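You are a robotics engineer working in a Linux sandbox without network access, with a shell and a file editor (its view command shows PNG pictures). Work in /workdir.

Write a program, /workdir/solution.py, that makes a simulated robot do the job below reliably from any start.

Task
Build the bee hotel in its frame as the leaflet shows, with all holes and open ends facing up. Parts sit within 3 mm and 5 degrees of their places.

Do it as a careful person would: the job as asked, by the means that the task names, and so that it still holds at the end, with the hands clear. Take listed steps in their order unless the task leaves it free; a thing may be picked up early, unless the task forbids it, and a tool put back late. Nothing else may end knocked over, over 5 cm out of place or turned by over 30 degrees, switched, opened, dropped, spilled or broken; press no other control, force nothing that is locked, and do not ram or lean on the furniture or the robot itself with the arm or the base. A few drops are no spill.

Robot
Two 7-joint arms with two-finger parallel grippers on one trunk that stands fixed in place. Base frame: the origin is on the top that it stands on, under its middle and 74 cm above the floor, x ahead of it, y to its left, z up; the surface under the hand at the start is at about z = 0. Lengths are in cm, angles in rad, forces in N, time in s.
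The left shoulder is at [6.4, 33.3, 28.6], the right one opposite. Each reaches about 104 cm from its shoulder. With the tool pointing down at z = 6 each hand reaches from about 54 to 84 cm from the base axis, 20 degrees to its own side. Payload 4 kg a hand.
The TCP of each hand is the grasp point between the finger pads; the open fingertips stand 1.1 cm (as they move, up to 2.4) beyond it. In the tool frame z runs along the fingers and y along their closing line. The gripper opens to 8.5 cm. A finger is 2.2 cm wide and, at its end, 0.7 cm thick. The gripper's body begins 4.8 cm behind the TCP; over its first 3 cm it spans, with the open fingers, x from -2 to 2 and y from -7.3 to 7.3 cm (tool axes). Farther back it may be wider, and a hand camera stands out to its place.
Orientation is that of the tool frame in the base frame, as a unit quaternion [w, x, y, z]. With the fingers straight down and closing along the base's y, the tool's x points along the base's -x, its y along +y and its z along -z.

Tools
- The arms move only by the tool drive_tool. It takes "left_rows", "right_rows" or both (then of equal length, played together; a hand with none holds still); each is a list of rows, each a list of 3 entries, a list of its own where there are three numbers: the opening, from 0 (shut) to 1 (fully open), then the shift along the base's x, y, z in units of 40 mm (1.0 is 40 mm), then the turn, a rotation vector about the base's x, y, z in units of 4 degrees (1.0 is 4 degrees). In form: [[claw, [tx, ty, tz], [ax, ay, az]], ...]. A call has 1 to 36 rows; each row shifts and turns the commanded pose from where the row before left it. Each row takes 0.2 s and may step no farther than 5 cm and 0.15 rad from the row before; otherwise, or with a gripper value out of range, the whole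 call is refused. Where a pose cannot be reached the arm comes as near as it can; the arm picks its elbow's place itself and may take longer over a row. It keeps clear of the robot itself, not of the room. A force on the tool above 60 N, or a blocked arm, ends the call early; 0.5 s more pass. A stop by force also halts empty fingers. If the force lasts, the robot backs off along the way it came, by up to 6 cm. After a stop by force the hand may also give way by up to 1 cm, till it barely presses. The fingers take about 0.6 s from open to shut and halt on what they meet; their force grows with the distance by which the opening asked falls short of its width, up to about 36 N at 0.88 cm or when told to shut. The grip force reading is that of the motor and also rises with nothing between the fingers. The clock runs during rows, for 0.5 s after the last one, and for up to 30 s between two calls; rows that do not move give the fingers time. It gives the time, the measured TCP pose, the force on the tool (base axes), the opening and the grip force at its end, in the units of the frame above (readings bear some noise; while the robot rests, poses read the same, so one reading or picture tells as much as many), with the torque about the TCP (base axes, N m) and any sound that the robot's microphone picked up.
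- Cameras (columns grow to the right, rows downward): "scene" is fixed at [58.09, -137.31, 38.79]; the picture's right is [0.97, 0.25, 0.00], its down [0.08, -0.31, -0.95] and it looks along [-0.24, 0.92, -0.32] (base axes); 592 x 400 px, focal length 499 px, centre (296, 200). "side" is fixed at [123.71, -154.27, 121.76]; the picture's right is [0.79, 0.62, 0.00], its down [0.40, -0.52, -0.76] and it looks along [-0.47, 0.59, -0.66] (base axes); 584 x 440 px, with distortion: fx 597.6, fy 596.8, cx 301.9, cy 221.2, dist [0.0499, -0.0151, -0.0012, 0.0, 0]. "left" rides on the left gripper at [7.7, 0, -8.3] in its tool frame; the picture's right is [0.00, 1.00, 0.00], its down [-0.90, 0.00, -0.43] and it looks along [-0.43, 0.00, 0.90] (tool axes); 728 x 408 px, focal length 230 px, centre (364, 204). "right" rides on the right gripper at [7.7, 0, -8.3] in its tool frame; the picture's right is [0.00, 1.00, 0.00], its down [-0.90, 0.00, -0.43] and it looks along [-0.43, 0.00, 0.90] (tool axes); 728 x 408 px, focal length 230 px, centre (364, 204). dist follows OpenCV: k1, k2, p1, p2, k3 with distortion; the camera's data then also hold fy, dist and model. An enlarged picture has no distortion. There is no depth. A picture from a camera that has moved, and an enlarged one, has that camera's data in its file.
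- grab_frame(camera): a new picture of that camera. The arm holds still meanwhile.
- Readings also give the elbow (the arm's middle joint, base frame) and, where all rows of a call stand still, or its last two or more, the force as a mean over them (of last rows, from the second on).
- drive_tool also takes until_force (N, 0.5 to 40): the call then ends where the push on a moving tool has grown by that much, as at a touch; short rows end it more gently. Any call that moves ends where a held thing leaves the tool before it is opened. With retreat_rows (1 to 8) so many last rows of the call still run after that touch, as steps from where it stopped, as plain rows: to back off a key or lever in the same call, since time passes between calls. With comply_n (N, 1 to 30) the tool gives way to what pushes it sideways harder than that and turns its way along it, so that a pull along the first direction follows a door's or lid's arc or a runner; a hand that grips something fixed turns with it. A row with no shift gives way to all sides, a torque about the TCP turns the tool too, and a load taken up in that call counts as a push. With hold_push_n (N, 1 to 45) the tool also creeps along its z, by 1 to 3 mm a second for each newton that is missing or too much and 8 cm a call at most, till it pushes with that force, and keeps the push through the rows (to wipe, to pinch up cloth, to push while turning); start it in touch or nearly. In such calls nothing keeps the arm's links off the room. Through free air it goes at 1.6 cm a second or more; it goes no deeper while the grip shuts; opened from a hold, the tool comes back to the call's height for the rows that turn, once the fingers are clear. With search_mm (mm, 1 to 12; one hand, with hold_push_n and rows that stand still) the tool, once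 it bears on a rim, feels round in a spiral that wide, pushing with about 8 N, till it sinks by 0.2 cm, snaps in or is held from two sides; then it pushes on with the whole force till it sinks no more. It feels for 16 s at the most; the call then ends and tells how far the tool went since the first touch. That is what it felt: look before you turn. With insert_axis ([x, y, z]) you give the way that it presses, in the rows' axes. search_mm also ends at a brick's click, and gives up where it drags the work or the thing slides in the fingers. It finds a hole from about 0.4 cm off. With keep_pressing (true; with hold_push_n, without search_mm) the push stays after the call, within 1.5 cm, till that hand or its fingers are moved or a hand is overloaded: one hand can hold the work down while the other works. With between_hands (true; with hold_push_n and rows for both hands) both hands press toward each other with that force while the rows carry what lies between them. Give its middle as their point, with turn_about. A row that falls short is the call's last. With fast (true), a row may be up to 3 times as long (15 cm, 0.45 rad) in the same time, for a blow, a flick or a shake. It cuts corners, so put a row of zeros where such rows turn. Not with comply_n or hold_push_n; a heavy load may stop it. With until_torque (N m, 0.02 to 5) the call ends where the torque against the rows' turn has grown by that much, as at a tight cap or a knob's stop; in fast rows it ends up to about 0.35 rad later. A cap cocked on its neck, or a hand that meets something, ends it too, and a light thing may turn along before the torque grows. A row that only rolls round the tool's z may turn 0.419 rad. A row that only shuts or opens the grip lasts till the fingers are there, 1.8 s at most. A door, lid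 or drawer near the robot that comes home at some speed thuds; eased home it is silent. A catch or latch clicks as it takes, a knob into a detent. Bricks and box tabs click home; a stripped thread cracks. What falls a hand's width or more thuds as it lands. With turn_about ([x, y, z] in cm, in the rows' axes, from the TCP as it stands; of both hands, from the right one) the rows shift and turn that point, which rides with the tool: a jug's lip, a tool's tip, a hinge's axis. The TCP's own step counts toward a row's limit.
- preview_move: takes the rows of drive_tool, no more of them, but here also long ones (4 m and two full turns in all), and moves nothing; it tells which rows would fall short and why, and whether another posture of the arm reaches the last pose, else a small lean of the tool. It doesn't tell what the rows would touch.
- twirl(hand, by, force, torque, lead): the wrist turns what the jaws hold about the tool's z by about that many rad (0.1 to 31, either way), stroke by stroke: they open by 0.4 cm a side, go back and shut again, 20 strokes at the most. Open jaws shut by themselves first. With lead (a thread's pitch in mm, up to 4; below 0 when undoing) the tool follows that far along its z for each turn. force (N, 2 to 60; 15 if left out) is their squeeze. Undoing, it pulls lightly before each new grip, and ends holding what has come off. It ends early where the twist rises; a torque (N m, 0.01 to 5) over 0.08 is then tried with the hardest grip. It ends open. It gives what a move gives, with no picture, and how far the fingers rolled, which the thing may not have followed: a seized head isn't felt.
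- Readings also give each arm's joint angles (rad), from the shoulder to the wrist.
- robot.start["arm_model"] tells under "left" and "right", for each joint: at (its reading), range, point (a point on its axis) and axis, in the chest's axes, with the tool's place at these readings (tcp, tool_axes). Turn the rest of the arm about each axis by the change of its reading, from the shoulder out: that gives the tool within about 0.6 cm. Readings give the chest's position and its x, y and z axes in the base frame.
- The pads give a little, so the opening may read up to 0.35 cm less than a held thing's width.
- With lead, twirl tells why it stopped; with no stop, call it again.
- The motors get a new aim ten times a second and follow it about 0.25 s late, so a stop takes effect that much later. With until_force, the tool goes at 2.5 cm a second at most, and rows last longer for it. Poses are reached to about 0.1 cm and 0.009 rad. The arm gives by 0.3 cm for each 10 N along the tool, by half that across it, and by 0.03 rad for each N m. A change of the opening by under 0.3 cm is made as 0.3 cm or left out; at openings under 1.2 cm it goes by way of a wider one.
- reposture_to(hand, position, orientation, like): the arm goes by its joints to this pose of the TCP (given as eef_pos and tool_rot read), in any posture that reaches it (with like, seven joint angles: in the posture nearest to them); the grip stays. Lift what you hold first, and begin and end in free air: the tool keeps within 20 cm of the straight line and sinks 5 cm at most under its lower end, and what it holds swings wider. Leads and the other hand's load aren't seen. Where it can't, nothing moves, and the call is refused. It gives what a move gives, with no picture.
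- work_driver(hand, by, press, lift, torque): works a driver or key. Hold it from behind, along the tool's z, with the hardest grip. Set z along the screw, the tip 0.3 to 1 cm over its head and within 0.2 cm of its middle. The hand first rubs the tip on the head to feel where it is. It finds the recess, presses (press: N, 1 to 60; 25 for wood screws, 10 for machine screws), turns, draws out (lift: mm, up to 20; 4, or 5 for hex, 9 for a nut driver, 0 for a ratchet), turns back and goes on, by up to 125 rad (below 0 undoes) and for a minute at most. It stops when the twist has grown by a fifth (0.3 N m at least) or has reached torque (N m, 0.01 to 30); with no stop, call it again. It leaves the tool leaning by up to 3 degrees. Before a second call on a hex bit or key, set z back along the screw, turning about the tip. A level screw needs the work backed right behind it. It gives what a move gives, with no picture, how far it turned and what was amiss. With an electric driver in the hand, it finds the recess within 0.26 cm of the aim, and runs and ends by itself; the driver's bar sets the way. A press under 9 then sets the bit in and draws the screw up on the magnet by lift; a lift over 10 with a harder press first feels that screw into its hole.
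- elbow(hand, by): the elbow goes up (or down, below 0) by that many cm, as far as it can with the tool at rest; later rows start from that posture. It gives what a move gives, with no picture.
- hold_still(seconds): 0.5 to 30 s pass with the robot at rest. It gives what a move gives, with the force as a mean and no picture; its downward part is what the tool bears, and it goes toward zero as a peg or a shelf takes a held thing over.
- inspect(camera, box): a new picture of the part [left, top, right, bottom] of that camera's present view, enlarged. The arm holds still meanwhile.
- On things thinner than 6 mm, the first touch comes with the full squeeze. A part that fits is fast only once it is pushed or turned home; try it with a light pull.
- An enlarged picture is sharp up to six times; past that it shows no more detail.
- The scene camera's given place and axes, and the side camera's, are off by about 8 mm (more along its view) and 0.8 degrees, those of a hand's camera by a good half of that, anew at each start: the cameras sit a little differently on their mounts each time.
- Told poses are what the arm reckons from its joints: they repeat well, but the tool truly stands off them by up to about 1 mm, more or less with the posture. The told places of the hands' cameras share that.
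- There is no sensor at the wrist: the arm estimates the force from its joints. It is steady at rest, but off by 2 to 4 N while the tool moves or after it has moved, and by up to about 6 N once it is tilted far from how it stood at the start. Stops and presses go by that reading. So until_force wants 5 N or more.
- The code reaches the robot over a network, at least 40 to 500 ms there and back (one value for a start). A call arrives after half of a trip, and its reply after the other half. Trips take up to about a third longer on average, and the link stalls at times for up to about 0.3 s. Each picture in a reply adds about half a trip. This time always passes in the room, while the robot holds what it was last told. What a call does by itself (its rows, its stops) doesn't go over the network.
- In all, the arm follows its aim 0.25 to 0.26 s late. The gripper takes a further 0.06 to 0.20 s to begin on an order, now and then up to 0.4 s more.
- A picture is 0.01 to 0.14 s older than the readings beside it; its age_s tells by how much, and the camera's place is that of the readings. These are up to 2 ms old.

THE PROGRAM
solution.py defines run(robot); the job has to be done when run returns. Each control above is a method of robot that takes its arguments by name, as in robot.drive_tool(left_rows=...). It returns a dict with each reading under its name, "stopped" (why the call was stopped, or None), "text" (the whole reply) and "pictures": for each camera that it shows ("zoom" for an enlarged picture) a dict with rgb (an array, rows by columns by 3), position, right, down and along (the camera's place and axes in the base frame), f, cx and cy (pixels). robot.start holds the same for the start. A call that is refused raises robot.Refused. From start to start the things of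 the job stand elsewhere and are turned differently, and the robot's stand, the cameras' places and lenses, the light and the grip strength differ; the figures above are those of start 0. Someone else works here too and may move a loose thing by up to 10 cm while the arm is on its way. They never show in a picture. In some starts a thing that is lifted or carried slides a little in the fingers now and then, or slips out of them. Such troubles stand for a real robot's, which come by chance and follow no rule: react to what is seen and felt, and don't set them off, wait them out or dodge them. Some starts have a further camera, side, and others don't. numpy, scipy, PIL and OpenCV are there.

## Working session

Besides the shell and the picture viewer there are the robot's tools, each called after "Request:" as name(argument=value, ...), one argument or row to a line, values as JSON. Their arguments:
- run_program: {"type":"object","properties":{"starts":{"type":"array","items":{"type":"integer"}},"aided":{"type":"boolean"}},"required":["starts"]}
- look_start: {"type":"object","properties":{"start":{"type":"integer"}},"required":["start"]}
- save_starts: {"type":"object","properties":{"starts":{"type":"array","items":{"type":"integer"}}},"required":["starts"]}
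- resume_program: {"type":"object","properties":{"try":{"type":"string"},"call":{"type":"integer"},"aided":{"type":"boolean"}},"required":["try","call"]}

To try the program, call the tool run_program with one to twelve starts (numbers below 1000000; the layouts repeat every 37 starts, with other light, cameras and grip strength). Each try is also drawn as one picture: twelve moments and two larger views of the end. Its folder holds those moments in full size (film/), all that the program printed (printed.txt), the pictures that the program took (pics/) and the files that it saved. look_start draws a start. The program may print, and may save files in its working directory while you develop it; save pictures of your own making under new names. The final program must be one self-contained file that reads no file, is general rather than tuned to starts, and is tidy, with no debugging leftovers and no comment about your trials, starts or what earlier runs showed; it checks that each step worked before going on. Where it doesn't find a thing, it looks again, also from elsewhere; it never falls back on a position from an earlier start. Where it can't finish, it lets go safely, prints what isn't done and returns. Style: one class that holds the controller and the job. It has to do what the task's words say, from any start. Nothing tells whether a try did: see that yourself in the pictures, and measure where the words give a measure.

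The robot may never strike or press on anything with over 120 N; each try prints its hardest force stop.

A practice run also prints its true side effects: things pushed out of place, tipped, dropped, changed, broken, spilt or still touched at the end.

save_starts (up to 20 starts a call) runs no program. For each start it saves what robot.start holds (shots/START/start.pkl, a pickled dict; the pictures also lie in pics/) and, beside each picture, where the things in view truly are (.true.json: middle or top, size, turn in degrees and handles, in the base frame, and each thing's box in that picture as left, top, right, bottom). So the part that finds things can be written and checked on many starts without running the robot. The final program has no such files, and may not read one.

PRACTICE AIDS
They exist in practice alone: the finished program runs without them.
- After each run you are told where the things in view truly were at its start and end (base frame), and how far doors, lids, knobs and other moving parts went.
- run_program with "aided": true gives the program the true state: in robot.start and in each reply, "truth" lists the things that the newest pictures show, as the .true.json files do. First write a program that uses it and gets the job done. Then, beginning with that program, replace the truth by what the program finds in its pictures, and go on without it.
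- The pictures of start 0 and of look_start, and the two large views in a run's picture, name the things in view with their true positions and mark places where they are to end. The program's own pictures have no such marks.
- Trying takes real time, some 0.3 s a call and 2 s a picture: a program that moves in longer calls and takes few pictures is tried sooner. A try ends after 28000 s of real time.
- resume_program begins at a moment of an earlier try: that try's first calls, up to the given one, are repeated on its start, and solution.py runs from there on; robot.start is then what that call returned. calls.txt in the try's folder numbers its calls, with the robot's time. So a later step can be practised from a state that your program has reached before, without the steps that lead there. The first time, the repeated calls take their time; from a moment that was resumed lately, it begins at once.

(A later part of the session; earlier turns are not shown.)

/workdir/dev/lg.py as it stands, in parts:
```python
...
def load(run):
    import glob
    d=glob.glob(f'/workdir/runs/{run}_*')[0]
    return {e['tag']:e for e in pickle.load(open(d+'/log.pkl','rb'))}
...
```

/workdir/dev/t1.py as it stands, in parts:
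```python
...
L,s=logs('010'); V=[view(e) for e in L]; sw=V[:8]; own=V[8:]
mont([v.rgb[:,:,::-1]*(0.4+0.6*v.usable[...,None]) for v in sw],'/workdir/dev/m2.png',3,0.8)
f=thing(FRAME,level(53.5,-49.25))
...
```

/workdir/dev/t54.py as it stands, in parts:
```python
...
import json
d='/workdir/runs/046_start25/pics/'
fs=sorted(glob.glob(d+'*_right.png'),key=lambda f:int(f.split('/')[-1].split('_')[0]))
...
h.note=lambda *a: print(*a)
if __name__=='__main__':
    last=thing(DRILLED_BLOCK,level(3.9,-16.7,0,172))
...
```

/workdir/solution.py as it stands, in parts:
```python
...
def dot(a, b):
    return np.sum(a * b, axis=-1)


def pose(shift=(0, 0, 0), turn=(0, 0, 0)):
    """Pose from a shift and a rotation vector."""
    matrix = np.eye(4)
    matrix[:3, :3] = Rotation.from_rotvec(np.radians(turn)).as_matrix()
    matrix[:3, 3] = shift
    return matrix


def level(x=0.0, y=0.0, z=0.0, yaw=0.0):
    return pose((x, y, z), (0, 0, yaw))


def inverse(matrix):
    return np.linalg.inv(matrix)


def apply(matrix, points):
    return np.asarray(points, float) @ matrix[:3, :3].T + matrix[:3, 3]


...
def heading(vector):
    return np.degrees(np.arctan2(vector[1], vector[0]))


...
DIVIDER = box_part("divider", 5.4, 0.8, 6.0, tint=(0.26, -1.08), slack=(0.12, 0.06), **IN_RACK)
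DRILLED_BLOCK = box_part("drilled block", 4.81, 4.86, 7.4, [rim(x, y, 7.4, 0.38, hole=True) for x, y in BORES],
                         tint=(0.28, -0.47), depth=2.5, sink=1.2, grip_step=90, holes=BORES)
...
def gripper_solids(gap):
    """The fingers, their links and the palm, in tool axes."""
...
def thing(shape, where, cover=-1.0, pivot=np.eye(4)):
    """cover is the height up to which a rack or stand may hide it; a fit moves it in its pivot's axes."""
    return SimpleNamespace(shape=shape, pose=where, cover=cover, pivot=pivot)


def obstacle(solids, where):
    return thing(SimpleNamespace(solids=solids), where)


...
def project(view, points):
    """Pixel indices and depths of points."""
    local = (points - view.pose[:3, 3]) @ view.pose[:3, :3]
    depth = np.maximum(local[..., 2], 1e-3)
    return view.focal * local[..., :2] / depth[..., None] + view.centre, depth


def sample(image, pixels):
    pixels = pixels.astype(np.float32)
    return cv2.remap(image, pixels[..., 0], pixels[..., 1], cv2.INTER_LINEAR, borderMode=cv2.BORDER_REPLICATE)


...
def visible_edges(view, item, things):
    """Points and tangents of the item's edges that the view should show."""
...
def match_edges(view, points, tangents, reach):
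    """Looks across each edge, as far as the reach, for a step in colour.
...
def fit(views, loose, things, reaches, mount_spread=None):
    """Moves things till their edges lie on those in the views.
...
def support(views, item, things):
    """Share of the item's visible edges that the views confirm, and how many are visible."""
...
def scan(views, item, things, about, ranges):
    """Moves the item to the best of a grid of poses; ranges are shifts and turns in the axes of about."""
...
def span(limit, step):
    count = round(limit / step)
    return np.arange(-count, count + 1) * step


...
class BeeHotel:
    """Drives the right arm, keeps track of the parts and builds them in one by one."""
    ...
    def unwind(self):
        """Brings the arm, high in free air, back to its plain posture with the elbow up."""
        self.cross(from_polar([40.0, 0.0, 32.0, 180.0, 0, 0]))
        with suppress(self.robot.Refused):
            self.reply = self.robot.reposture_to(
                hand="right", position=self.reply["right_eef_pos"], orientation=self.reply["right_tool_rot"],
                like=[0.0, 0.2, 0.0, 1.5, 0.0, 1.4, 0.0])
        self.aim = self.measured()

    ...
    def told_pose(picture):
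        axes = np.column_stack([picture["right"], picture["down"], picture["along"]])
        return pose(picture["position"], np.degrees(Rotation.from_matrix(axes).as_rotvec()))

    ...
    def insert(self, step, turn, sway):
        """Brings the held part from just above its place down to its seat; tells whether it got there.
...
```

```bash
cd /workdir && cat > dev/g1.py <<'E'
import sys, glob, json, pickle, re
sys.path.insert(0,'/workdir')
from solution import *
from PIL import Image
yaws={}
for s in range(20):
    L=[]
    for f in glob.glob(f'shots/{s}/pics/*.true.json'):
        for t in json.load(open(f))['things']:
            if t['name']=='drilled block': L.append((*t['centre'][:2],t['yaw']))
    yaws[s]=list(set(L))
yaws.update({32:[(22.3,-63,98),(41.5,-24.1,-68)],33:[(22.9,-25.9,-48),(49.2,-22.1,127)],34:[(40.2,-28.6,176),(20.9,-23.6,-179)],
35:[(21.5,-28.2,25),(55.8,-20.7,-120)],36:[(47.2,-9.9,-53),(38.3,-1.8,62)],20:[(15.6,-17,-154),(27.7,-3.2,161)],21:[(19.8,-32.6,-134),(57.4,-28.5,163)],
22:[(53.3,-11.7,76),(35.4,-23.1,176)],23:[(13.4,-21.2,176),(26,6.8,61)],24:[(13.9,-20.5,-94),(43.3,-26.2,-121)],25:[(43.7,-1.4,175),(3.9,-16.7,172)],26:[(19.4,-38.2,-175),(57.7,-41.6,12)]})
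def view_of(f):
    p=json.load(open(f)); rgb=np.array(Image.open(f[:-5]+'.png').convert('RGB'))
    image=cv2.GaussianBlur(rgb.astype(np.float32),(0,0),0.7)
    told=BeeHotel.told_pose(p)
    return SimpleNamespace(image=image*105/np.clip(image.mean(),50,105),camera='right',focal=p['f'],centre=np.array([p['cx'],p['cy']])-0.5,pose=told,gripper=obstacle(gripper_solids(8.5),pose((0,0,300))),rgb=rgb)
def cases():
    out=[]
    for d in sorted(glob.glob('runs/0[3-9]*')):
        s=int(d.split('start')[1])
        for f in sorted(glob.glob(d+'/pics/*_zoom.json')):
            p=json.load(open(f))
            if abs(p['position'][2]-26.3)<0.25 and abs(p['along'][2]+0.9026)<0.006 and p['cy']>500 and 800<p['f']<1300:
                near=[y for y in yaws.get(s%37,[]) if np.hypot(y[0]-p['position'][0],y[1]-p['position'][1])<1.7]
                if near: out.append((f,near[0]))
    return out
if __name__=='__main__':
    C=cases(); pickle.dump(C,open('dev/g_cases.pkl','wb'))
    for f,(x,y,yaw) in C:
        view=view_of(f)
        seen=thing(DRILLED_BLOCK,level(x,y,0,yaw+90))
        scan([view],seen,[],seen.pose,[span(0.9,0.05),span(0.9,0.05),span(0.8,0.2),[0],[0],[0]])
        fit([view],[(seen,[0.3,0.3,0.5,0,0,1])],[],(0.2,0.12,0.08))
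        points,tangents=visible_edges(view,seen,[])
        planes,miss,_=match_edges(view,points,tangents,0.1)
        local=apply(inverse(seen.pose),points)
        beyond=-miss*np.sign(dot(planes,(points-seen.pose[:3,3])*(1,1,0)))
        sides=[beyond[side*local[:,axis]>2.3] for axis in (0,1) for side in (-1,1)]
        e=[np.median(s) if len(s) else 0 for s in sides]
        l,w=sum(e[:2])+4.81,sum(e[2:])+4.86
        print(f[5:-10],'%.3f %.3f  d=%.3f'%(l,w,w-l),np.round(e,3),'sup %.2f'%support([view],seen,[])[0], 'ang %.0f'%((yaw-heading(view.pose[:3,0]))%180), '<<<' if w-l<0.015 else '')
E
python dev/g1.py > dev/o1.txt; wc -l dev/o1.txt; tail -75 dev/o1.txt; grep -c '<<<' dev/o1.txt
```

```text
93 dev/o1.txt
032_start122/pics/268 4.827 4.862  d=0.035 [ 0.007  0.01   0.003 -0.001] sup 0.99 ang 113 
032_start123/pics/194 4.828 4.856  d=0.028 [ 0.011  0.007 -0.007  0.004] sup 0.97 ang 15 
032_start123/pics/223 4.825 4.865  d=0.040 [0.007 0.007 0.003 0.002] sup 0.98 ang 71 
032_start124/pics/202 4.824 4.864  d=0.040 [ 0.006  0.008  0.005 -0.001] sup 0.99 ang 67 
032_start124/pics/230 4.830 4.865  d=0.035 [0.012 0.008 0.003 0.002] sup 0.99 ang 110 
032_start125/pics/201 4.827 4.865  d=0.038 [0.01  0.007 0.001 0.005] sup 1.00 ang 176 
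032_start125/pics/228 4.825 4.863  d=0.039 [0.006 0.009 0.    0.003] sup 0.97 ang 88 
032_start126/pics/193 4.826 4.860  d=0.034 [ 0.004  0.012  0.005 -0.006] sup 0.98 ang 35 
032_start126/pics/222 4.830 4.867  d=0.038 [0.008 0.012 0.005 0.003] sup 1.00 ang 145 
032_start127/pics/182 4.823 4.862  d=0.039 [ 0.008  0.005 -0.001  0.003] sup 0.99 ang 167 
032_start128/pics/186 4.826 4.868  d=0.042 [0.006 0.009 0.006 0.002] sup 0.99 ang 174 
032_start129/pics/208 4.826 4.868  d=0.042 [0.007 0.009 0.005 0.003] sup 0.99 ang 96 
032_start129/pics/236 4.824 4.865  d=0.041 [0.01  0.005 0.002 0.003] sup 0.99 ang 0 
032_start130/pics/207 4.825 4.868  d=0.043 [0.004 0.011 0.005 0.003] sup 0.99 ang 167 
032_start130/pics/237 4.827 4.864  d=0.037 [0.009 0.008 0.002 0.002] sup 0.96 ang 162 
036_start185/pics/244 4.828 4.856  d=0.028 [ 0.009  0.009  0.002 -0.006] sup 0.98 ang 4 
036_start186/pics/197 4.825 4.865  d=0.041 [0.01  0.004 0.001 0.005] sup 0.99 ang 104 
036_start186/pics/227 4.828 4.867  d=0.039 [0.008 0.01  0.007 0.   ] sup 1.00 ang 24 
036_start187/pics/339 4.830 4.854  d=0.024 [ 0.012  0.008 -0.009  0.004] sup 0.99 ang 22 
036_start188/pics/170 4.828 4.861  d=0.033 [ 0.012  0.006  0.004 -0.003] sup 0.98 ang 101 
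036_start189/pics/169 4.820 4.874  d=0.054 [-0.001  0.011  0.008  0.006] sup 0.99 ang 106 
036_start189/pics/202 4.829 4.832  d=0.002 [ 0.009  0.01   0.007 -0.035] sup 0.94 ang 74 <<<
036_start190/pics/184 4.820 4.855  d=0.035 [-0.004  0.014 -0.009  0.005] sup 0.99 ang 130 
036_start191/pics/204 4.827 4.866  d=0.040 [0.008 0.008 0.001 0.005] sup 1.00 ang 161 
036_start192/pics/181 4.826 4.861  d=0.035 [ 0.01   0.006  0.002 -0.001] sup 0.99 ang 149 
036_start192/pics/216 4.826 4.865  d=0.038 [0.007 0.009 0.003 0.002] sup 0.99 ang 165 
036_start193/pics/241 4.828 4.861  d=0.033 [0.01  0.008 0.001 0.   ] sup 1.00 ang 18 
036_start193/pics/272 4.826 4.864  d=0.038 [0.009 0.007 0.001 0.003] sup 1.00 ang 22 
036_start194/pics/170 4.790 4.868  d=0.077 [ 0.014 -0.034  0.001  0.007] sup 0.64 ang 31 
036_start194/pics/202 4.827 4.863  d=0.036 [0.013 0.004 0.001 0.002] sup 0.99 ang 90 
045_start195/pics/187 4.826 4.866  d=0.040 [0.008 0.008 0.005 0.002] sup 0.98 ang 28 
045_start197/pics/197 4.827 4.867  d=0.039 [0.01  0.007 0.003 0.004] sup 1.00 ang 15 
045_start198/pics/194 4.823 4.866  d=0.043 [0.005 0.008 0.005 0.001] sup 0.98 ang 67 
045_start199/pics/199 4.827 4.865  d=0.038 [0.007 0.01  0.001 0.004] sup 0.97 ang 175 
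045_start199/pics/227 4.829 4.863  d=0.035 [ 0.009  0.01  -0.     0.004] sup 0.99 ang 88 
045_start200/pics/207 4.811 4.874  d=0.062 [-0.009  0.01   0.01   0.004] sup 0.99 ang 35 
045_start200/pics/235 4.829 4.862  d=0.033 [ 0.006  0.013  0.005 -0.004] sup 0.99 ang 145 
045_start201/pics/210 4.825 4.868  d=0.042 [0.011 0.004 0.004 0.004] sup 0.99 ang 166 
045_start201/pics/255 4.830 4.867  d=0.036 [0.011 0.009 0.006 0.   ] sup 0.97 ang 157 
045_start202/pics/200 4.824 4.860  d=0.036 [ 0.007  0.007  0.    -0.   ] sup 0.99 ang 174 
045_start202/pics/246 4.824 4.861  d=0.038 [0.009 0.005 0.    0.001] sup 0.98 ang 124 
045_start203/pics/192 4.829 4.864  d=0.034 [ 0.011  0.008  0.005 -0.002] sup 0.98 ang 97 
045_start203/pics/220 4.827 4.869  d=0.041 [0.012 0.005 0.003 0.006] sup 0.96 ang 180 
045_start204/pics/195 4.825 4.867  d=0.042 [0.004 0.01  0.001 0.006] sup 1.00 ang 166 
045_start204/pics/225 4.830 4.862  d=0.032 [ 0.008  0.012  0.004 -0.001] sup 0.99 ang 161 
046_start20/pics/178 4.828 4.865  d=0.037 [0.009 0.009 0.002 0.004] sup 0.98 ang 17 
046_start20/pics/214 4.824 4.868  d=0.044 [0.006 0.008 0.    0.007] sup 0.99 ang 17 
046_start21/pics/180 4.831 4.866  d=0.036 [0.008 0.012 0.001 0.006] sup 0.99 ang 68 
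046_start21/pics/209 4.825 4.870  d=0.045 [0.006 0.009 0.004 0.006] sup 0.97 ang 94 
046_start22/pics/266 4.821 4.866  d=0.045 [0.008 0.003 0.001 0.005] sup 1.00 ang 142 
046_start23/pics/185 4.825 4.864  d=0.039 [0.01  0.005 0.002 0.002] sup 0.97 ang 88 
046_start23/pics/217 4.822 4.864  d=0.042 [ 0.007  0.005  0.005 -0.001] sup 0.99 ang 169 
046_start24/pics/206 4.824 4.867  d=0.043 [0.005 0.009 0.004 0.003] sup 0.99 ang 139 
046_start24/pics/234 4.828 4.863  d=0.035 [0.008 0.01  0.001 0.002] sup 0.99 ang 78 
046_start26/pics/200 4.823 4.868  d=0.045 [0.01  0.003 0.003 0.005] sup 0.99 ang 111 
046_start26/pics/233 4.828 4.863  d=0.035 [0.011 0.007 0.003 0.   ] sup 0.96 ang 76 
050_start32/pics/183 4.805 4.871  d=0.066 [ 0.    -0.005  0.001  0.011] sup 0.73 ang 8 
050_start33/pics/240 4.826 4.865  d=0.039 [0.01  0.007 0.003 0.002] sup 1.00 ang 23 
050_start33/pics/271 4.828 4.867  d=0.039 [0.006 0.012 0.005 0.002] sup 0.99 ang 159 
050_start34/pics/219 4.825 4.867  d=0.042 [0.009 0.006 0.001 0.006] sup 1.00 ang 18 
050_start35/pics/196 4.823 4.871  d=0.048 [0.003 0.01  0.004 0.007] sup 0.99 ang 136 
050_start36/pics/168 4.825 4.864  d=0.038 [0.005 0.01  0.001 0.003] sup 0.99 ang 8 
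050_start36/pics/203 4.826 4.864  d=0.038 [ 0.007  0.01   0.005 -0.   ] sup 0.98 ang 108 
050_start57/pics/190 4.822 4.871  d=0.049 [0.01  0.002 0.004 0.007] sup 0.97 ang 17 
050_start57/pics/231 4.822 4.871  d=0.049 [0.003 0.009 0.004 0.007] sup 0.98 ang 16 
050_start58/pics/171 4.827 4.866  d=0.039 [0.01  0.007 0.004 0.002] sup 0.99 ang 68 
050_start58/pics/200 4.825 4.866  d=0.041 [0.004 0.011 0.001 0.005] sup 0.99 ang 94 
050_start59/pics/219 4.827 4.869  d=0.042 [0.013 0.004 0.005 0.004] sup 0.99 ang 142 
050_start60/pics/274 4.828 4.865  d=0.037 [0.008 0.01  0.004 0.001] sup 0.97 ang 88 
050_start60/pics/306 4.827 4.866  d=0.038 [0.011 0.006 0.004 0.002] sup 0.98 ang 169 
050_start61/pics/229 4.826 4.864  d=0.038 [0.008 0.007 0.    0.003] sup 0.99 ang 78 
050_start62/pics/172 4.829 4.858  d=0.028 [ 0.011  0.009 -0.006  0.004] sup 1.00 ang 45 
050_start62/pics/228 4.826 4.864  d=0.038 [0.008 0.008 0.003 0.001] sup 0.99 ang 65 
050_start63/pics/201 4.825 4.866  d=0.041 [0.009 0.006 0.004 0.002] sup 1.00 ang 112 
050_start63/pics/236 4.825 4.865  d=0.040 [0.007 0.008 0.002 0.003] sup 0.99 ang 77 
1
```

```bash
cd /workdir && sed -e 's/yaw+90/yaw/' -e 's/w-l<0.015/w-l>-0.015/' dev/g1.py > dev/g2.py && python dev/g2.py > dev/o2.txt; tail -32 dev/o2.txt; grep '<<<' dev/o2.txt; sed -n 1600,1835p solution.py
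```

```text
045_start204/pics/195 4.876 4.838  d=-0.038 [ 0.038  0.028 -0.014 -0.008] sup 0.99 ang 166 
045_start204/pics/225 4.872 4.839  d=-0.033 [ 0.026  0.036 -0.012 -0.009] sup 0.99 ang 161 
046_start20/pics/178 4.873 4.839  d=-0.035 [ 0.032  0.031 -0.011 -0.011] sup 1.00 ang 17 
046_start20/pics/214 4.878 4.840  d=-0.039 [ 0.04   0.028 -0.011 -0.009] sup 0.99 ang 17 
046_start21/pics/180 4.880 4.844  d=-0.036 [ 0.04   0.031 -0.01  -0.006] sup 1.00 ang 68 
046_start21/pics/209 4.880 4.837  d=-0.042 [ 0.036  0.033 -0.014 -0.009] sup 0.96 ang 94 
046_start22/pics/266 4.879 4.833  d=-0.046 [ 0.038  0.031 -0.01  -0.017] sup 1.00 ang 142 
046_start23/pics/185 4.875 4.835  d=-0.040 [ 0.032  0.033 -0.009 -0.016] sup 0.99 ang 88 
046_start23/pics/217 4.880 4.841  d=-0.039 [ 0.032  0.038 -0.008 -0.011] sup 0.97 ang 169 
046_start24/pics/206 4.883 4.838  d=-0.045 [ 0.035  0.038 -0.014 -0.009] sup 0.99 ang 139 
046_start24/pics/234 4.871 4.840  d=-0.031 [ 0.031  0.03  -0.01  -0.009] sup 0.98 ang 78 
046_start26/pics/200 4.879 4.839  d=-0.040 [ 0.036  0.034 -0.006 -0.014] sup 0.99 ang 111 
046_start26/pics/233 4.873 4.836  d=-0.037 [ 0.032  0.031 -0.011 -0.013] sup 0.99 ang 76 
050_start32/pics/183 4.848 4.851  d=0.003 [ 0.025  0.014  0.    -0.009] sup 0.71 ang 8 <<<
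050_start33/pics/240 4.879 4.838  d=-0.040 [ 0.036  0.033 -0.008 -0.014] sup 0.99 ang 23 
050_start33/pics/271 4.878 4.841  d=-0.038 [ 0.031  0.037 -0.012 -0.007] sup 0.99 ang 159 
050_start34/pics/219 4.877 4.836  d=-0.042 [ 0.038  0.029 -0.011 -0.013] sup 0.98 ang 18 
050_start35/pics/196 4.885 4.843  d=-0.042 [ 0.041  0.034 -0.012 -0.005] sup 0.99 ang 136 
050_start36/pics/168 4.873 4.838  d=-0.035 [ 0.034  0.029 -0.014 -0.008] sup 0.99 ang 8 
050_start36/pics/203 4.875 4.836  d=-0.038 [ 0.027  0.037 -0.012 -0.012] sup 0.98 ang 108 
050_start57/pics/190 4.842 4.841  d=-0.001 [ 0.038 -0.005 -0.007 -0.011] sup 0.99 ang 17 <<<
050_start57/pics/231 4.877 4.842  d=-0.035 [ 0.035  0.032 -0.011 -0.007] sup 0.97 ang 16 
050_start58/pics/171 4.876 4.839  d=-0.038 [ 0.032  0.034 -0.01  -0.011] sup 0.99 ang 68 
050_start58/pics/200 4.874 4.838  d=-0.036 [ 0.036  0.028 -0.014 -0.008] sup 0.99 ang 94 
050_start59/pics/219 4.884 4.839  d=-0.045 [ 0.038  0.036 -0.006 -0.015] sup 0.99 ang 142 
050_start60/pics/274 4.873 4.836  d=-0.037 [ 0.029  0.035 -0.012 -0.012] sup 0.99 ang 88 
050_start60/pics/306 4.881 4.843  d=-0.037 [ 0.038  0.033 -0.007 -0.01 ] sup 0.98 ang 169 
050_start61/pics/229 4.872 4.837  d=-0.035 [ 0.033  0.029 -0.012 -0.011] sup 1.00 ang 78 
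050_start62/pics/172 4.866 4.840  d=-0.026 [ 0.038  0.018 -0.009 -0.011] sup 1.00 ang 45 
050_start62/pics/228 4.874 4.836  d=-0.038 [ 0.031  0.033 -0.011 -0.013] sup 0.98 ang 65 
050_start63/pics/201 4.875 4.837  d=-0.037 [ 0.031  0.034 -0.01  -0.013] sup 1.00 ang 112 
050_start63/pics/236 4.875 4.837  d=-0.039 [ 0.033  0.032 -0.013 -0.011] sup 0.96 ang 77 
032_start121/pics/193 4.854 4.861  d=0.007 [ 0.012  0.032 -0.     0.001] sup 0.58 ang 28 <<<
036_start187/pics/339 4.841 4.847  d=0.006 [ 0.031  0.    -0.003 -0.01 ] sup 1.00 ang 22 <<<
036_start189/pics/202 4.841 4.847  d=0.006 [-0.007  0.039 -0.006 -0.007] sup 0.96 ang 74 <<<
036_start194/pics/170 4.843 4.853  d=0.010 [ 0.02   0.013 -0.016  0.009] sup 0.66 ang 31 <<<
050_start32/pics/183 4.848 4.851  d=0.003 [ 0.025  0.014  0.    -0.009] sup 0.71 ang 8 <<<
050_start57/pics/190 4.842 4.841  d=-0.001 [ 0.038 -0.005 -0.007 -0.011] sup 0.99 ang 17 <<<
        self.review(view)
        if self.missed or not self.confirm(view, part):
            return False
        if self.upside_down(view, part):
            part.pose = twins(part.shape, part.pose)[1]
            return False
        goal = part.pose @ grip
        self.gap = gap + 1.2
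        entry = nudged(goal, way_out(goal, self.raised(goal, corners_of(part)[:, 2].max() + 0.8)[2, 3] - goal[2, 3]))
        self.move(entry, until_force=15)
        self.move(goal, stride=0.6, until_force=12)
        if self.confirm(self.look(), part) and np.linalg.norm(difference(self.measured(), part.pose @ grip)[0]) < 0.4:
            self.set_gap(0.0)
            if abs(self.reply["right_finger_gap"] - gap) < 0.3:
                shift, turn = difference(inverse(grip), inverse(self.measured()) @ part.pose)
                self.held, self.in_hand = part, nudged(inverse(grip), shift * (1, 0, 1), turn * (0, 1, 0))
                self.loose = without(self.loose, part)
                return True
            self.set_gap(gap + 1.2)
            self.forget(part)
        self.move(entry, stride=1.5)
        return False

    # ------------------------------------------------------------ carrying

    def track_held(self, views):
        """Follows the held part as it slides or turns between the pads; gives the share of its edges that agree."""
        part, tool, things = self.held, views[0].tool, self.things() + self.fixtures
        kept, slid = (thing(part.shape, tool @ self.in_hand, pivot=inverse(self.in_hand)) for _ in range(2))
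        scan(views, slid, things, tool, [span(1.8, 0.15), 0, span(1.8, 0.15), 0, span(21, 1.5), 0])
        for guess in (kept, slid):
            fit(views, [(guess, [0.2, 0.1, 0.2, 0.5, 1.5, 0.5])], things, (0.3, 0.2, 0.12, 0.08))
            shares, counts = np.transpose([support([view], guess, things) for view in views])
            guess.merit = np.average(shares, weights=np.minimum(counts, 30) + 1e-6)
        best = slid if kept.merit < 0.85 and slid.merit > kept.merit + 0.07 else kept
        part.pose, self.in_hand = best.pose, inverse(tool) @ best.pose
        return best.merit

    def check_grip(self, view):
        """Measures how the part sits in the fingers, from the hand camera's view and from across the bench."""
        self.held.pose = view.tool @ self.in_hand
        if self.track_held([view, *self.look_across()]) < 0.6:
            self.track_held([view])

    def heights(self, margin, but=None):
        """The height map of all that is known, with a berth for missed parts and for the leaflet behind the gable."""
        unsure = [obstacle([disc(13, 0, CANE_HEIGHT)], level(*part.pose[:2, 3])) for part in self.missed]
        unsure.append(obstacle(LEAFLET_ZONE, self.frame.pose))
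        return height_map(self.things() + without(self.fixtures, but) + unsure, margin)

    def way_to(self, goal):
        """Resting poses of the held part that lead to above the goal; a board first follows its slot."""
        shape, grip, start = self.held.shape, inverse(self.in_hand), self.aim @ self.in_hand
        way = []
        for holder in self.fixtures[1:] * bool(shape.seat):
            if inside(holder.shape.solids, start[None, :3, 3] + 0.4 * UP)[0]:
                way = along_slot(shape, grip, start, goal, holder, self.heights(1.0, but=holder))
        return way + low_way(shape, grip, [start, *way][-1], goal, self.heights(1.0), self.hazard)

    def legs_to(self, goal, gap):
        """Tool poses that take the held part to above the goal without short dips; a leg ends after each climb."""
        grip, last, way = inverse(self.in_hand), self.aim @ self.in_hand, self.way_to(goal)
        levels = grey_closing([last[2, 3]] + [where[2, 3] + gap for where in way], size=9, mode="nearest")[1:]
        legs = [[]]
        for where, height in zip(way, levels):
            where = nudged(where, UP * (height - where[2, 3]))
            climb = where[2, 3] - last[2, 3]
            if abs(climb) > 0.3:
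                legs[-1].append(nudged(last, UP * climb) if climb > 0 else nudged(where, -UP * climb))
            if climb > 1.5:
                legs.append([])
            legs[-1].append(where)
            last = where
        return [[leaned_into_reach(where @ grip) for where in leg] for leg in legs]

    def carry(self, goal):
        """Carries the held part to above the goal, low so that it can't fall far; tells whether it got there."""
        gap, corners = CARRY_GAP, self.held.shape.solids[0].corners
        for _ in range(8):
            planned, legs = self.in_hand, self.legs_to(goal, gap)
            for leg in legs:
                arrived = self.move(*leg, stride=1.5, rest=0, until_force=15)
                if arrived and leg is legs[-1]:
                    return True
                if not arrived:
                    gap += 1.0
                view = self.look()
                self.check_grip(view)
                self.review(view)
                if not arrived or np.abs(apply(self.in_hand, corners) - apply(planned, corners)).max() > 0.5:
                    break
        return False

    def release(self, play):
        """Opens the fingers by that much and rises clear of the part."""
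        part, self.held = self.held, None
        part.pose, part.cover = self.measured() @ self.in_hand, -1.0
        self.set_gap(gap_for(part.shape, inverse(self.in_hand)) + play)
        clear = max(TRAVEL_HEIGHT, corners_of(part)[:, 2].max() + 2 * play)
        self.move(leaned_into_reach(self.raised(self.aim, clear)), stride=1.0)
        return part

    def lift(self):
        self.move(leaned_into_reach(self.raised(self.aim)), stride=1.0, until_force=20)
        self.check_grip(self.look())

    def turn_upright(self, step):
        """Turns a board that was taken as it lay upright over its place; tells whether this grip will do there."""
        self.lift()
        cost, turn = self.placings(step, inverse(self.in_hand))
        above = self.raised(self.place_of(step) @ step.approach @ level(yaw=turn) @ inverse(self.in_hand))
        return cost < np.inf and self.cross(leaned_into_reach(above), stride=1.5)

    def set_down(self):
        """Sets the held part down on a free spot, upright if the grip allows it."""
        self.lift()
        distance = np.hypot(MAP_X - self.aim[0, 3], MAP_Y - self.aim[1, 3])
        tolls = 2 * self.hazard + 30 * np.maximum(self.hazard - 2, 0) + 0.03 * distance
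        for _ in range(4):
            tolls += self.random.uniform(0, 0.5, tolls.shape)
            shape, grip = self.held.shape, inverse(self.in_hand)
            spot = self.prop(shape, grip)[1] if edgewise(grip) else free_spot(shape, grip, self.heights(2.0), tolls)
            if self.cross(leaned_into_reach(self.raised(spot @ grip)), stride=1.5):
                break
            tolls += 20 * (np.hypot(MAP_X - spot[0, 3], MAP_Y - spot[1, 3]) < 7)
        self.check_grip(self.look())
        if self.move(nudged(spot, UP * 1.2) @ inverse(self.in_hand), stride=1.0, until_force=12):
            self.check_grip(self.look())
            self.move(nudged(spot, UP * 0.4) @ inverse(self.in_hand), stride=0.5, until_force=12)
        self.lower(1.0, 0.12, 8)
        part = self.release(1.5)
        part.pose = nudged(spot, (part.pose - spot)[:3, 3] * (1, 1, 0))
        self.loose.append(part)

    # ------------------------------------------------------------ placing

    def track_frame(self, view):
        """Follows the frame, with all that is built into it, as it shifts between its cleats."""
        before = self.frame.pose
        self.frame.pose = level(*before[:2, 3], 0, heading(before[:, 0]))
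        fit([view], [(self.frame, [0.2, 0.2, 0.05, 0.1, 0.1, 0.5])], self.scenery(), (0.35, 0.2, 0.12, 0.08))
        for part in self.built:
            part.pose = self.frame.pose @ inverse(before) @ part.pose

    def sight(self, step):
        """Looks at the held part and at the frame; gives the part's place, which for a cane goes by the plate."""
        view = self.look()
        self.held.pose = view.tool @ self.in_hand
        self.track_frame(view)
        self.check_grip(view)
        if step.shape.cane:
            plate = next(part for part in self.built if part.shape is CANE_PLATE)
            fit([view], [(plate, [0.1, 0.1, 0.03, 0.1, 0.1, 0.5])], self.scenery(), (0.2, 0.12, 0.08))
            return plate.pose @ level(-PLATE_X, 0, -LEDGE_TOP) @ step.place
        return self.place_of(step)

    def align(self, goal):
        """Corrects the aim till the readings put the held part's foot at the goal; tells whether the way was free."""
        shape = self.held.shape
        foot = foot_of(shape)
        for attempt in range(10):
            now = self.measured() @ self.in_hand
            miss = apply(inverse(goal) @ now, foot) - foot
            if np.max(np.abs(miss) / (*shape.slack, 0.3)) < 0.45 + 0.05 * attempt:
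                break
            shift, turn = difference(now, goal)
            gain = 1.0 if np.linalg.norm(shift) > 0.15 else 0.7
            correction = nudged(now, gain * shift, gain * turn) @ inverse(now)
            if not self.move(correction @ self.aim, stride=1.0, until_force=20):
                return False
        return True

    def height_over(self, place):
        return (self.measured() @ self.in_hand)[2, 3] - place[2, 3]

    def hover(self, step, place, turn):
        """Brings the held part to just above its place, from the side if it must; tells whether it got there."""
        lowest, beside = step.entry + 0.4 - place[2, 3], place @ step.approach
        way = [(beside, max(self.height_over(place), lowest)), (beside, lowest), (place, lowest)]
        tools = [nudged(where, UP * height) @ turn @ inverse(self.in_hand) for where, height in way]
        self.move(*map(leaned_into_reach, tools), stride=1.0, until_force=10)
        return np.linalg.norm(difference(self.aim, tools[-1])[0]) < 0.6

    def sway_down(self, sway):
        """Feels for a tight opening just below by swaying while it sinks."""
        foot, turn = self.aim @ self.in_hand, np.degrees(0.8 * sway / max(self.held.shape.length, 6.0))
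        swings = np.sin(2 * np.pi * np.arange(1, 37)[:, None] / (9, 7.2, 12)) * (sway, sway, turn)
        self.drive([nudged(foot @ level(x, y, 0, yaw), -UP * sunk) @ inverse(self.in_hand)
                    for (x, y, yaw), sunk in zip(swings, np.linspace(0.2, 0.65, len(swings)))], until_force=12)

    def insert(self, step, turn, sway):
        """Brings the held part from just above its place down to its seat; tells whether it got there.
        A cane, once it is in its hole, draws the loose plate back to the middle."""
        depth = step.entry - step.place[2, 3]
        goal = self.sight(step) @ turn
        if not self.align(nudged(goal, UP * (depth + 0.3))):
            return False
        if sway:
            self.sway_down(sway)
        left = self.lower(self.height_over(goal) - depth + 0.9, 0.15, 8)
        goal = self.sight(step) @ turn
        foot = apply(inverse(goal) @ self.held.pose, foot_of(step.shape))
        if foot[:, 2].max() > depth - 0.35 or tilt(self.held.pose) > 3:
            return False
        if step.shape.cane:
            self.move(nudged(self.aim, (self.place_of(step) - goal)[:3, 3] * (1, 1, 0)), rest=0)
        left = self.lower(self.height_over(goal) - max(0.3, step.shape.sink), 0.45, 15)
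        if left < 0.3 and not step.shape.sink:
            self.move(nudged(self.aim, -UP * 0.7), stride=0.12, rest=0, until_force=8)
        return self.height_over(goal) < 0.3 + step.shape.sink

    def place(self, step):
        """Brings the held part to its seat; tells whether it got there."""
        turn = level(yaw=self.placings(step, inverse(self.in_hand))[1])
        if not self.carry(self.place_of(step) @ step.approach @ turn):
            return False
        for sway in SWAYS:
            place = self.sight(step)
            tool = nudged(place, UP * step.shape.sink) @ turn @ inverse(self.in_hand)
            if clearance(tool, step.shape.width, self.hotel()) < -0.15:
                return False
            if self.hover(step, place, turn) and self.insert(step, turn, sway):
                return True
            self.move(self.raised(nudged(self.aim, UP), step.entry + 0.5), stride=0.5)
        return False

    def check_seat(self, step, part):
        """Looks at a part just released: it counts as built in if it is seen at its place, else as missed."""
        view, seen = self.look(), thing(part.shape, self.place_of(step))
        self.built.append(seen)
        self.track_frame(view)
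        if not part.shape.symmetry:
            scan([view], seen, self.scenery(), seen.pose, [0, 0, 0, span(2.4, 0.4), span(2.4, 0.4), 0])
        spread = [0.2, 0.2, 0.1, 0.5, 0.5, 1.0 * bool(part.shape.symmetry)]
        fit([view], [(seen, spread)], self.scenery(), (0.3, 0.2, 0.12, 0.08))
        seated = support([view], seen, self.scenery())[0] >= 0.6 and sits_at(seen, self.place_of(step))
```

```bash
cd /workdir && sed -n 98,150p solution.py; sed -n 209,228p solution.py; cat > dev/g3.py <<'E'
from g1 import *
import matplotlib; matplotlib.use('Agg')
import matplotlib.pyplot as plt
C=pickle.load(open('dev/g_cases.pkl','rb'))
want=['050_start57/pics/190','050_start57/pics/231','036_start187/pics/339','036_start189/pics/202','045_start200/pics/207','050_start58/pics/171']
fig,ax=plt.subplots(len(want),4,figsize=(18,14))
for f,(x,y,yaw) in C:
    if f[5:-10] not in want: continue
    r=want.index(f[5:-10])
    view=view_of(f)
    seen=thing(DRILLED_BLOCK,level(x,y,0,yaw+90))
    scan([view],seen,[],seen.pose,[span(0.9,0.05),span(0.9,0.05),span(0.8,0.2),[0],[0],[0]])
    fit([view],[(seen,[0.3,0.3,0.5,0,0,1])],[],(0.2,0.12,0.08))
    out=np.arange(2.25,2.56,0.005)
    for k in range(4):
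        P=np.array([[(o,a,7.4) for o in out] for a in np.linspace(-2,2,41)])
        prof=sample(view.image,project(view,apply(seen.pose@level(yaw=90*k),P))[0]).mean(0)
        for c in range(3): ax[r,k].plot(out,prof[:,c],'rgb'[c])
        ax[r,k].plot(out[1:-1],10*np.linalg.norm(prof[2:]-prof[:-2],axis=1),'k')
        ax[r,k].axvline([2.405,2.43][k%2]); ax[r,k].set_title(want[r])
plt.tight_layout(); plt.savefig('dev/m2.png',dpi=80)
E
PYTHONPATH=dev python dev/g3.py
```

```text
def disc(radius, bottom, top):
    return solid([radius * direction(a)[:2] for a in range(0, 360, 30)], bottom, top)


def straight_edge(start, end, first, second, rounding=0.0):
    length = np.linalg.norm(end - start)
    margin = min(0.25, 0.3 * length) / length
    steps = np.linspace(margin, 1 - margin, max(4 if length > 0.7 else 2, int(length / 0.35)))
    points = start + steps[:, None] * (end - start) - rounding * (first + second)
    rest = np.r_[unit(np.cross(first, second)), first, second, rounding]
    return np.c_[points, np.tile(rest, (len(points), 1))]


def solid_edges(body, rounding=0.0, foot=True):
    count = len(body.corners) // 2
    low, high, walls = body.corners[:count], body.corners[count:], body.normals[:count]
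    edges = []
    for i in range(count):
        edges.append(straight_edge(high[i - 1], high[i], walls[i - 1], UP, rounding))
        edges.append(straight_edge(low[i], high[i], walls[i - 1], walls[i], rounding))
        if foot:
            edges.append(straight_edge(low[i - 1], low[i], walls[i - 1], -UP, rounding))
    return np.vstack(edges)


def rim(x, y, z, radius, hole=False, face=UP):
    """Circular edge of a level face."""
    angles = np.linspace(0, 360, max(10, int(radius * 18)), endpoint=False)
    outward = np.array([direction(a) for a in angles])
    walls = -outward if hole else outward
    return np.c_[(x, y, z) + radius * outward, np.cross(walls, face), walls,
                 np.tile(np.r_[face, 0.0], (len(angles), 1))]


def flanks(radius, height):
    """The two outlines of an upright cylinder: edges without faces, rounded about its axis."""
    return np.array([[0, 0, z, 0, 0, sign, 0, 0, 0, 0, 0, 0, radius]
                     for z in np.arange(0.3, height - 0.2, 0.35) for sign in (1, -1)], float)


def inside(solids, points):
    return np.any([np.all(points @ s.normals.T < s.offsets, axis=1) for s in solids], axis=0)


def outer_edges(solids, **options):
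    """Edges of joined solids, without those along which two of them meet."""
    edges = np.vstack([solid_edges(s, **options) for s in solids])
    first, second = edges[:, 6:9], edges[:, 9:12]
    corner = edges[:, :3] + edges[:, 12:] * (first + second)
    across = 0.04 * (first - second)
    return edges[~(inside(solids, corner + across) | inside(solids, corner - across))]


def part_shape(name, solids, edges, length, width, height, **traits):
    """Of the traits, tint is the colour, depth how far down the fingers grip, sink how far the part
    slides home by itself where the fingers can't follow it, symmetry the least turn that leaves it as it was,
    seat the height at which it stands ready, holder the height of the rack or stand round it, slack its play
    along x and y in its place, and holes the spots where its top is open."""
    low, high = solids[0].corners.min(axis=0), solids[0].corners.max(axis=0)
    core = product(*(np.linspace(a + 0.6, b - 0.6, 1 + int((b - a) / 1.6)) if b - a > 2.5 else [(a + b) / 2]
                     for a, b in zip(low, high)))
    skin = [(x * length, 0, z * height) for x in (-0.3, -0.1, 0.1, 0.3) for z in (0.45, 0.6, 0.75)]
    traits = {"skin": skin, "top": height, "depth": 3.0, "sink": 0.0, "symmetry": 180, "seat": 0.0,
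              "holder": 0.0, "slack": (0.1, 0.1), "grip_step": 180, "holes": [], "cane": False, **traits}
    return SimpleNamespace(name=name, solids=solids, edges=np.vstack(edges), core=np.array(list(core)),
                           middle=UP * traits["top"] / 2, length=length, width=width, height=height, **traits)


def box_part(name, length, width, height, marks=(), **traits):
    body = solid(rectangle(-length / 2, length / 2, -width / 2, width / 2), 0, height)
    return part_shape(name, [body], [solid_edges(body, 0.1), *marks], length, width, height, **traits)

Traceback (most recent call last):
  File "/workdir/dev/g3.py", line 1, in <module>
    from g1 import *
  File "/workdir/dev/g1.py", line 3, in <module>
    from solution import *
  File "/workdir/solution.py", line 12, in <module>
    import cv2
ModuleNotFoundError: No module named 'cv2'
```

View /workdir/dev/m2.png

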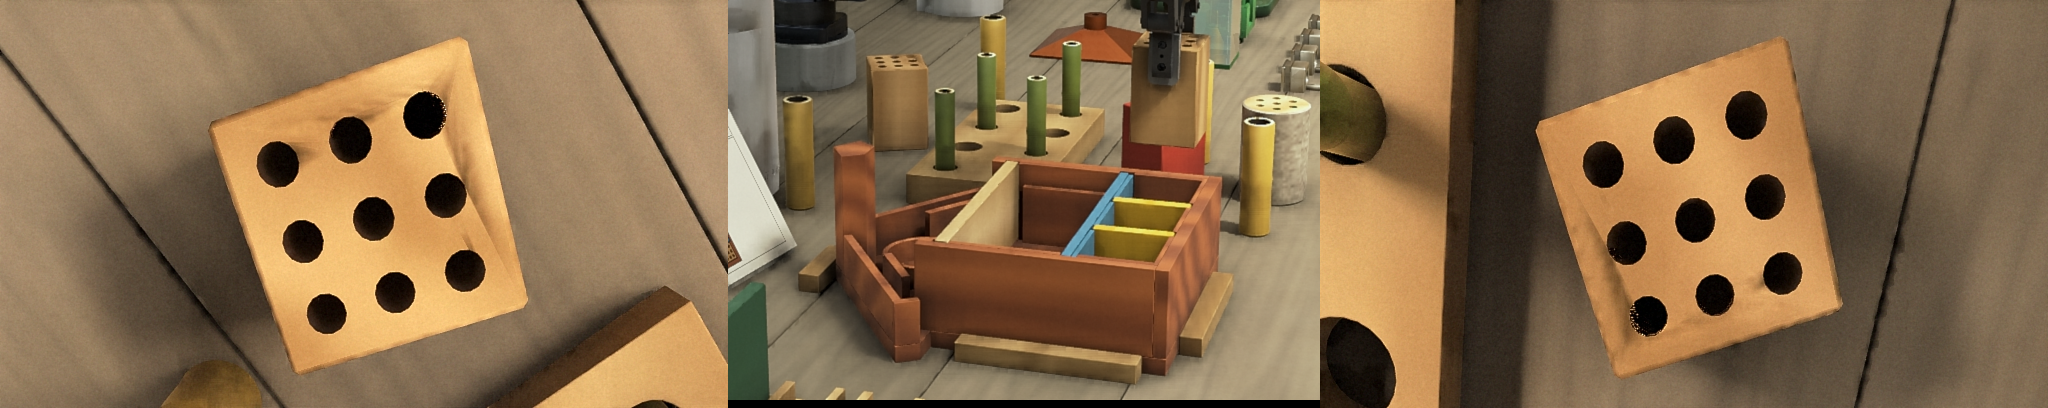

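```bash
cd /workdir && python dev/g3.py 2>&1 | tail -3
```

```text
    import matplotlib; matplotlib.use('Agg')
    ^^^^^^^^^^^^^^^^^
ModuleNotFoundError: No module named 'matplotlib'
```

View /workdir/dev/m2.png

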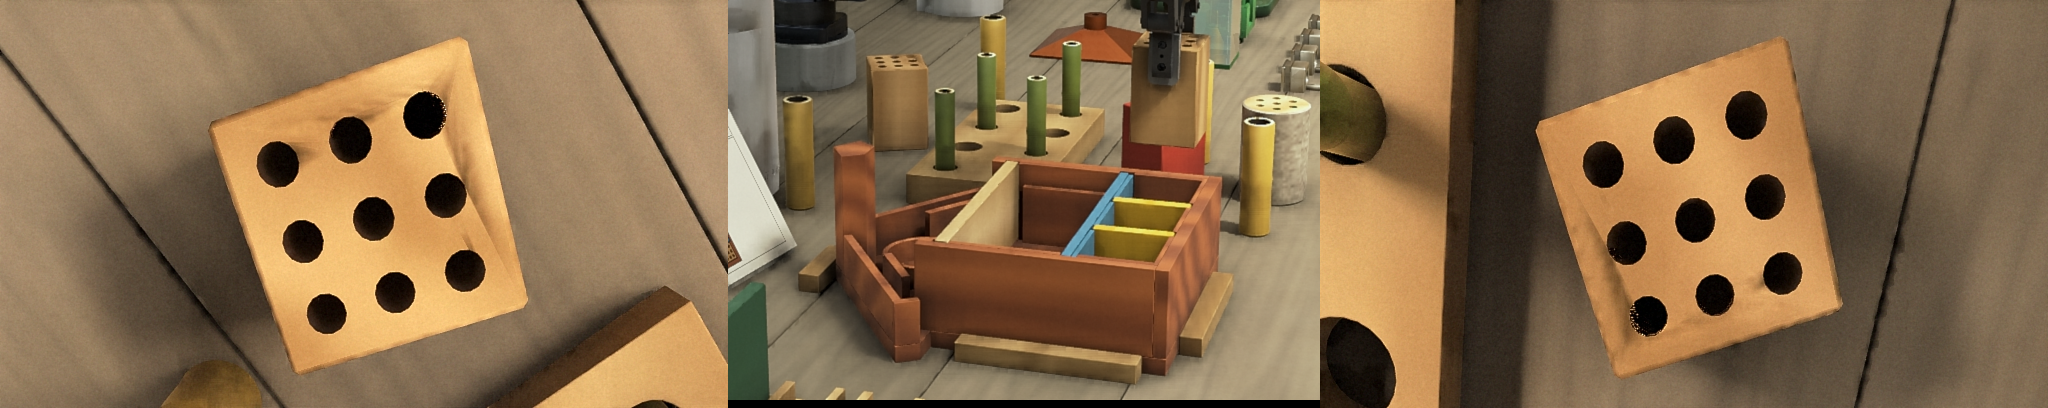

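```bash
cd /workdir && cat > dev/g3.py <<'E'
from g1 import *
C=pickle.load(open('dev/g_cases.pkl','rb'))
want=['050_start57/pics/190','050_start57/pics/231','036_start187/pics/339','036_start189/pics/202','045_start200/pics/207','050_start58/pics/171']
img=np.full((len(want)*180,4*330,3),255,np.uint8)
for f,(x,y,yaw) in C:
    if f[5:-10] not in want: continue
    r=want.index(f[5:-10])
    view=view_of(f)
    seen=thing(DRILLED_BLOCK,level(x,y,0,yaw+90))
    scan([view],seen,[],seen.pose,[span(0.9,0.05),span(0.9,0.05),span(0.8,0.2),[0],[0],[0]])
    fit([view],[(seen,[0.3,0.3,0.5,0,0,1])],[],(0.2,0.12,0.08))
    out=np.arange(2.25,2.56,0.005)
    for k in range(4):
        P=np.array([[(o,a,7.3) for o in out] for a in np.linspace(-2,2,41)])
        prof=sample(view.image,project(view,apply(seen.pose@level(yaw=90*k),P))[0]).mean(0)
        def pl(xs,ys,c): cv2.polylines(img,[np.c_[k*330+(np.array(xs)-2.25)*1000,r*180+175-np.array(ys)*0.65].astype(np.int32)],False,c,1,cv2.LINE_AA)
        for c in range(3): pl(out,prof[:,c],[(0,0,255),(0,160,0),(255,0,0)][c])
        pl(out[1:-1],6*np.linalg.norm(prof[2:]-prof[:-2],axis=1),(0,0,0))
        e=[2.405,2.43][k%2]; pl([e,e],[0,255],(150,150,150))
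cv2.imwrite('dev/m2.png',img)
E
python dev/g3.py
```

```text
(no output)
```

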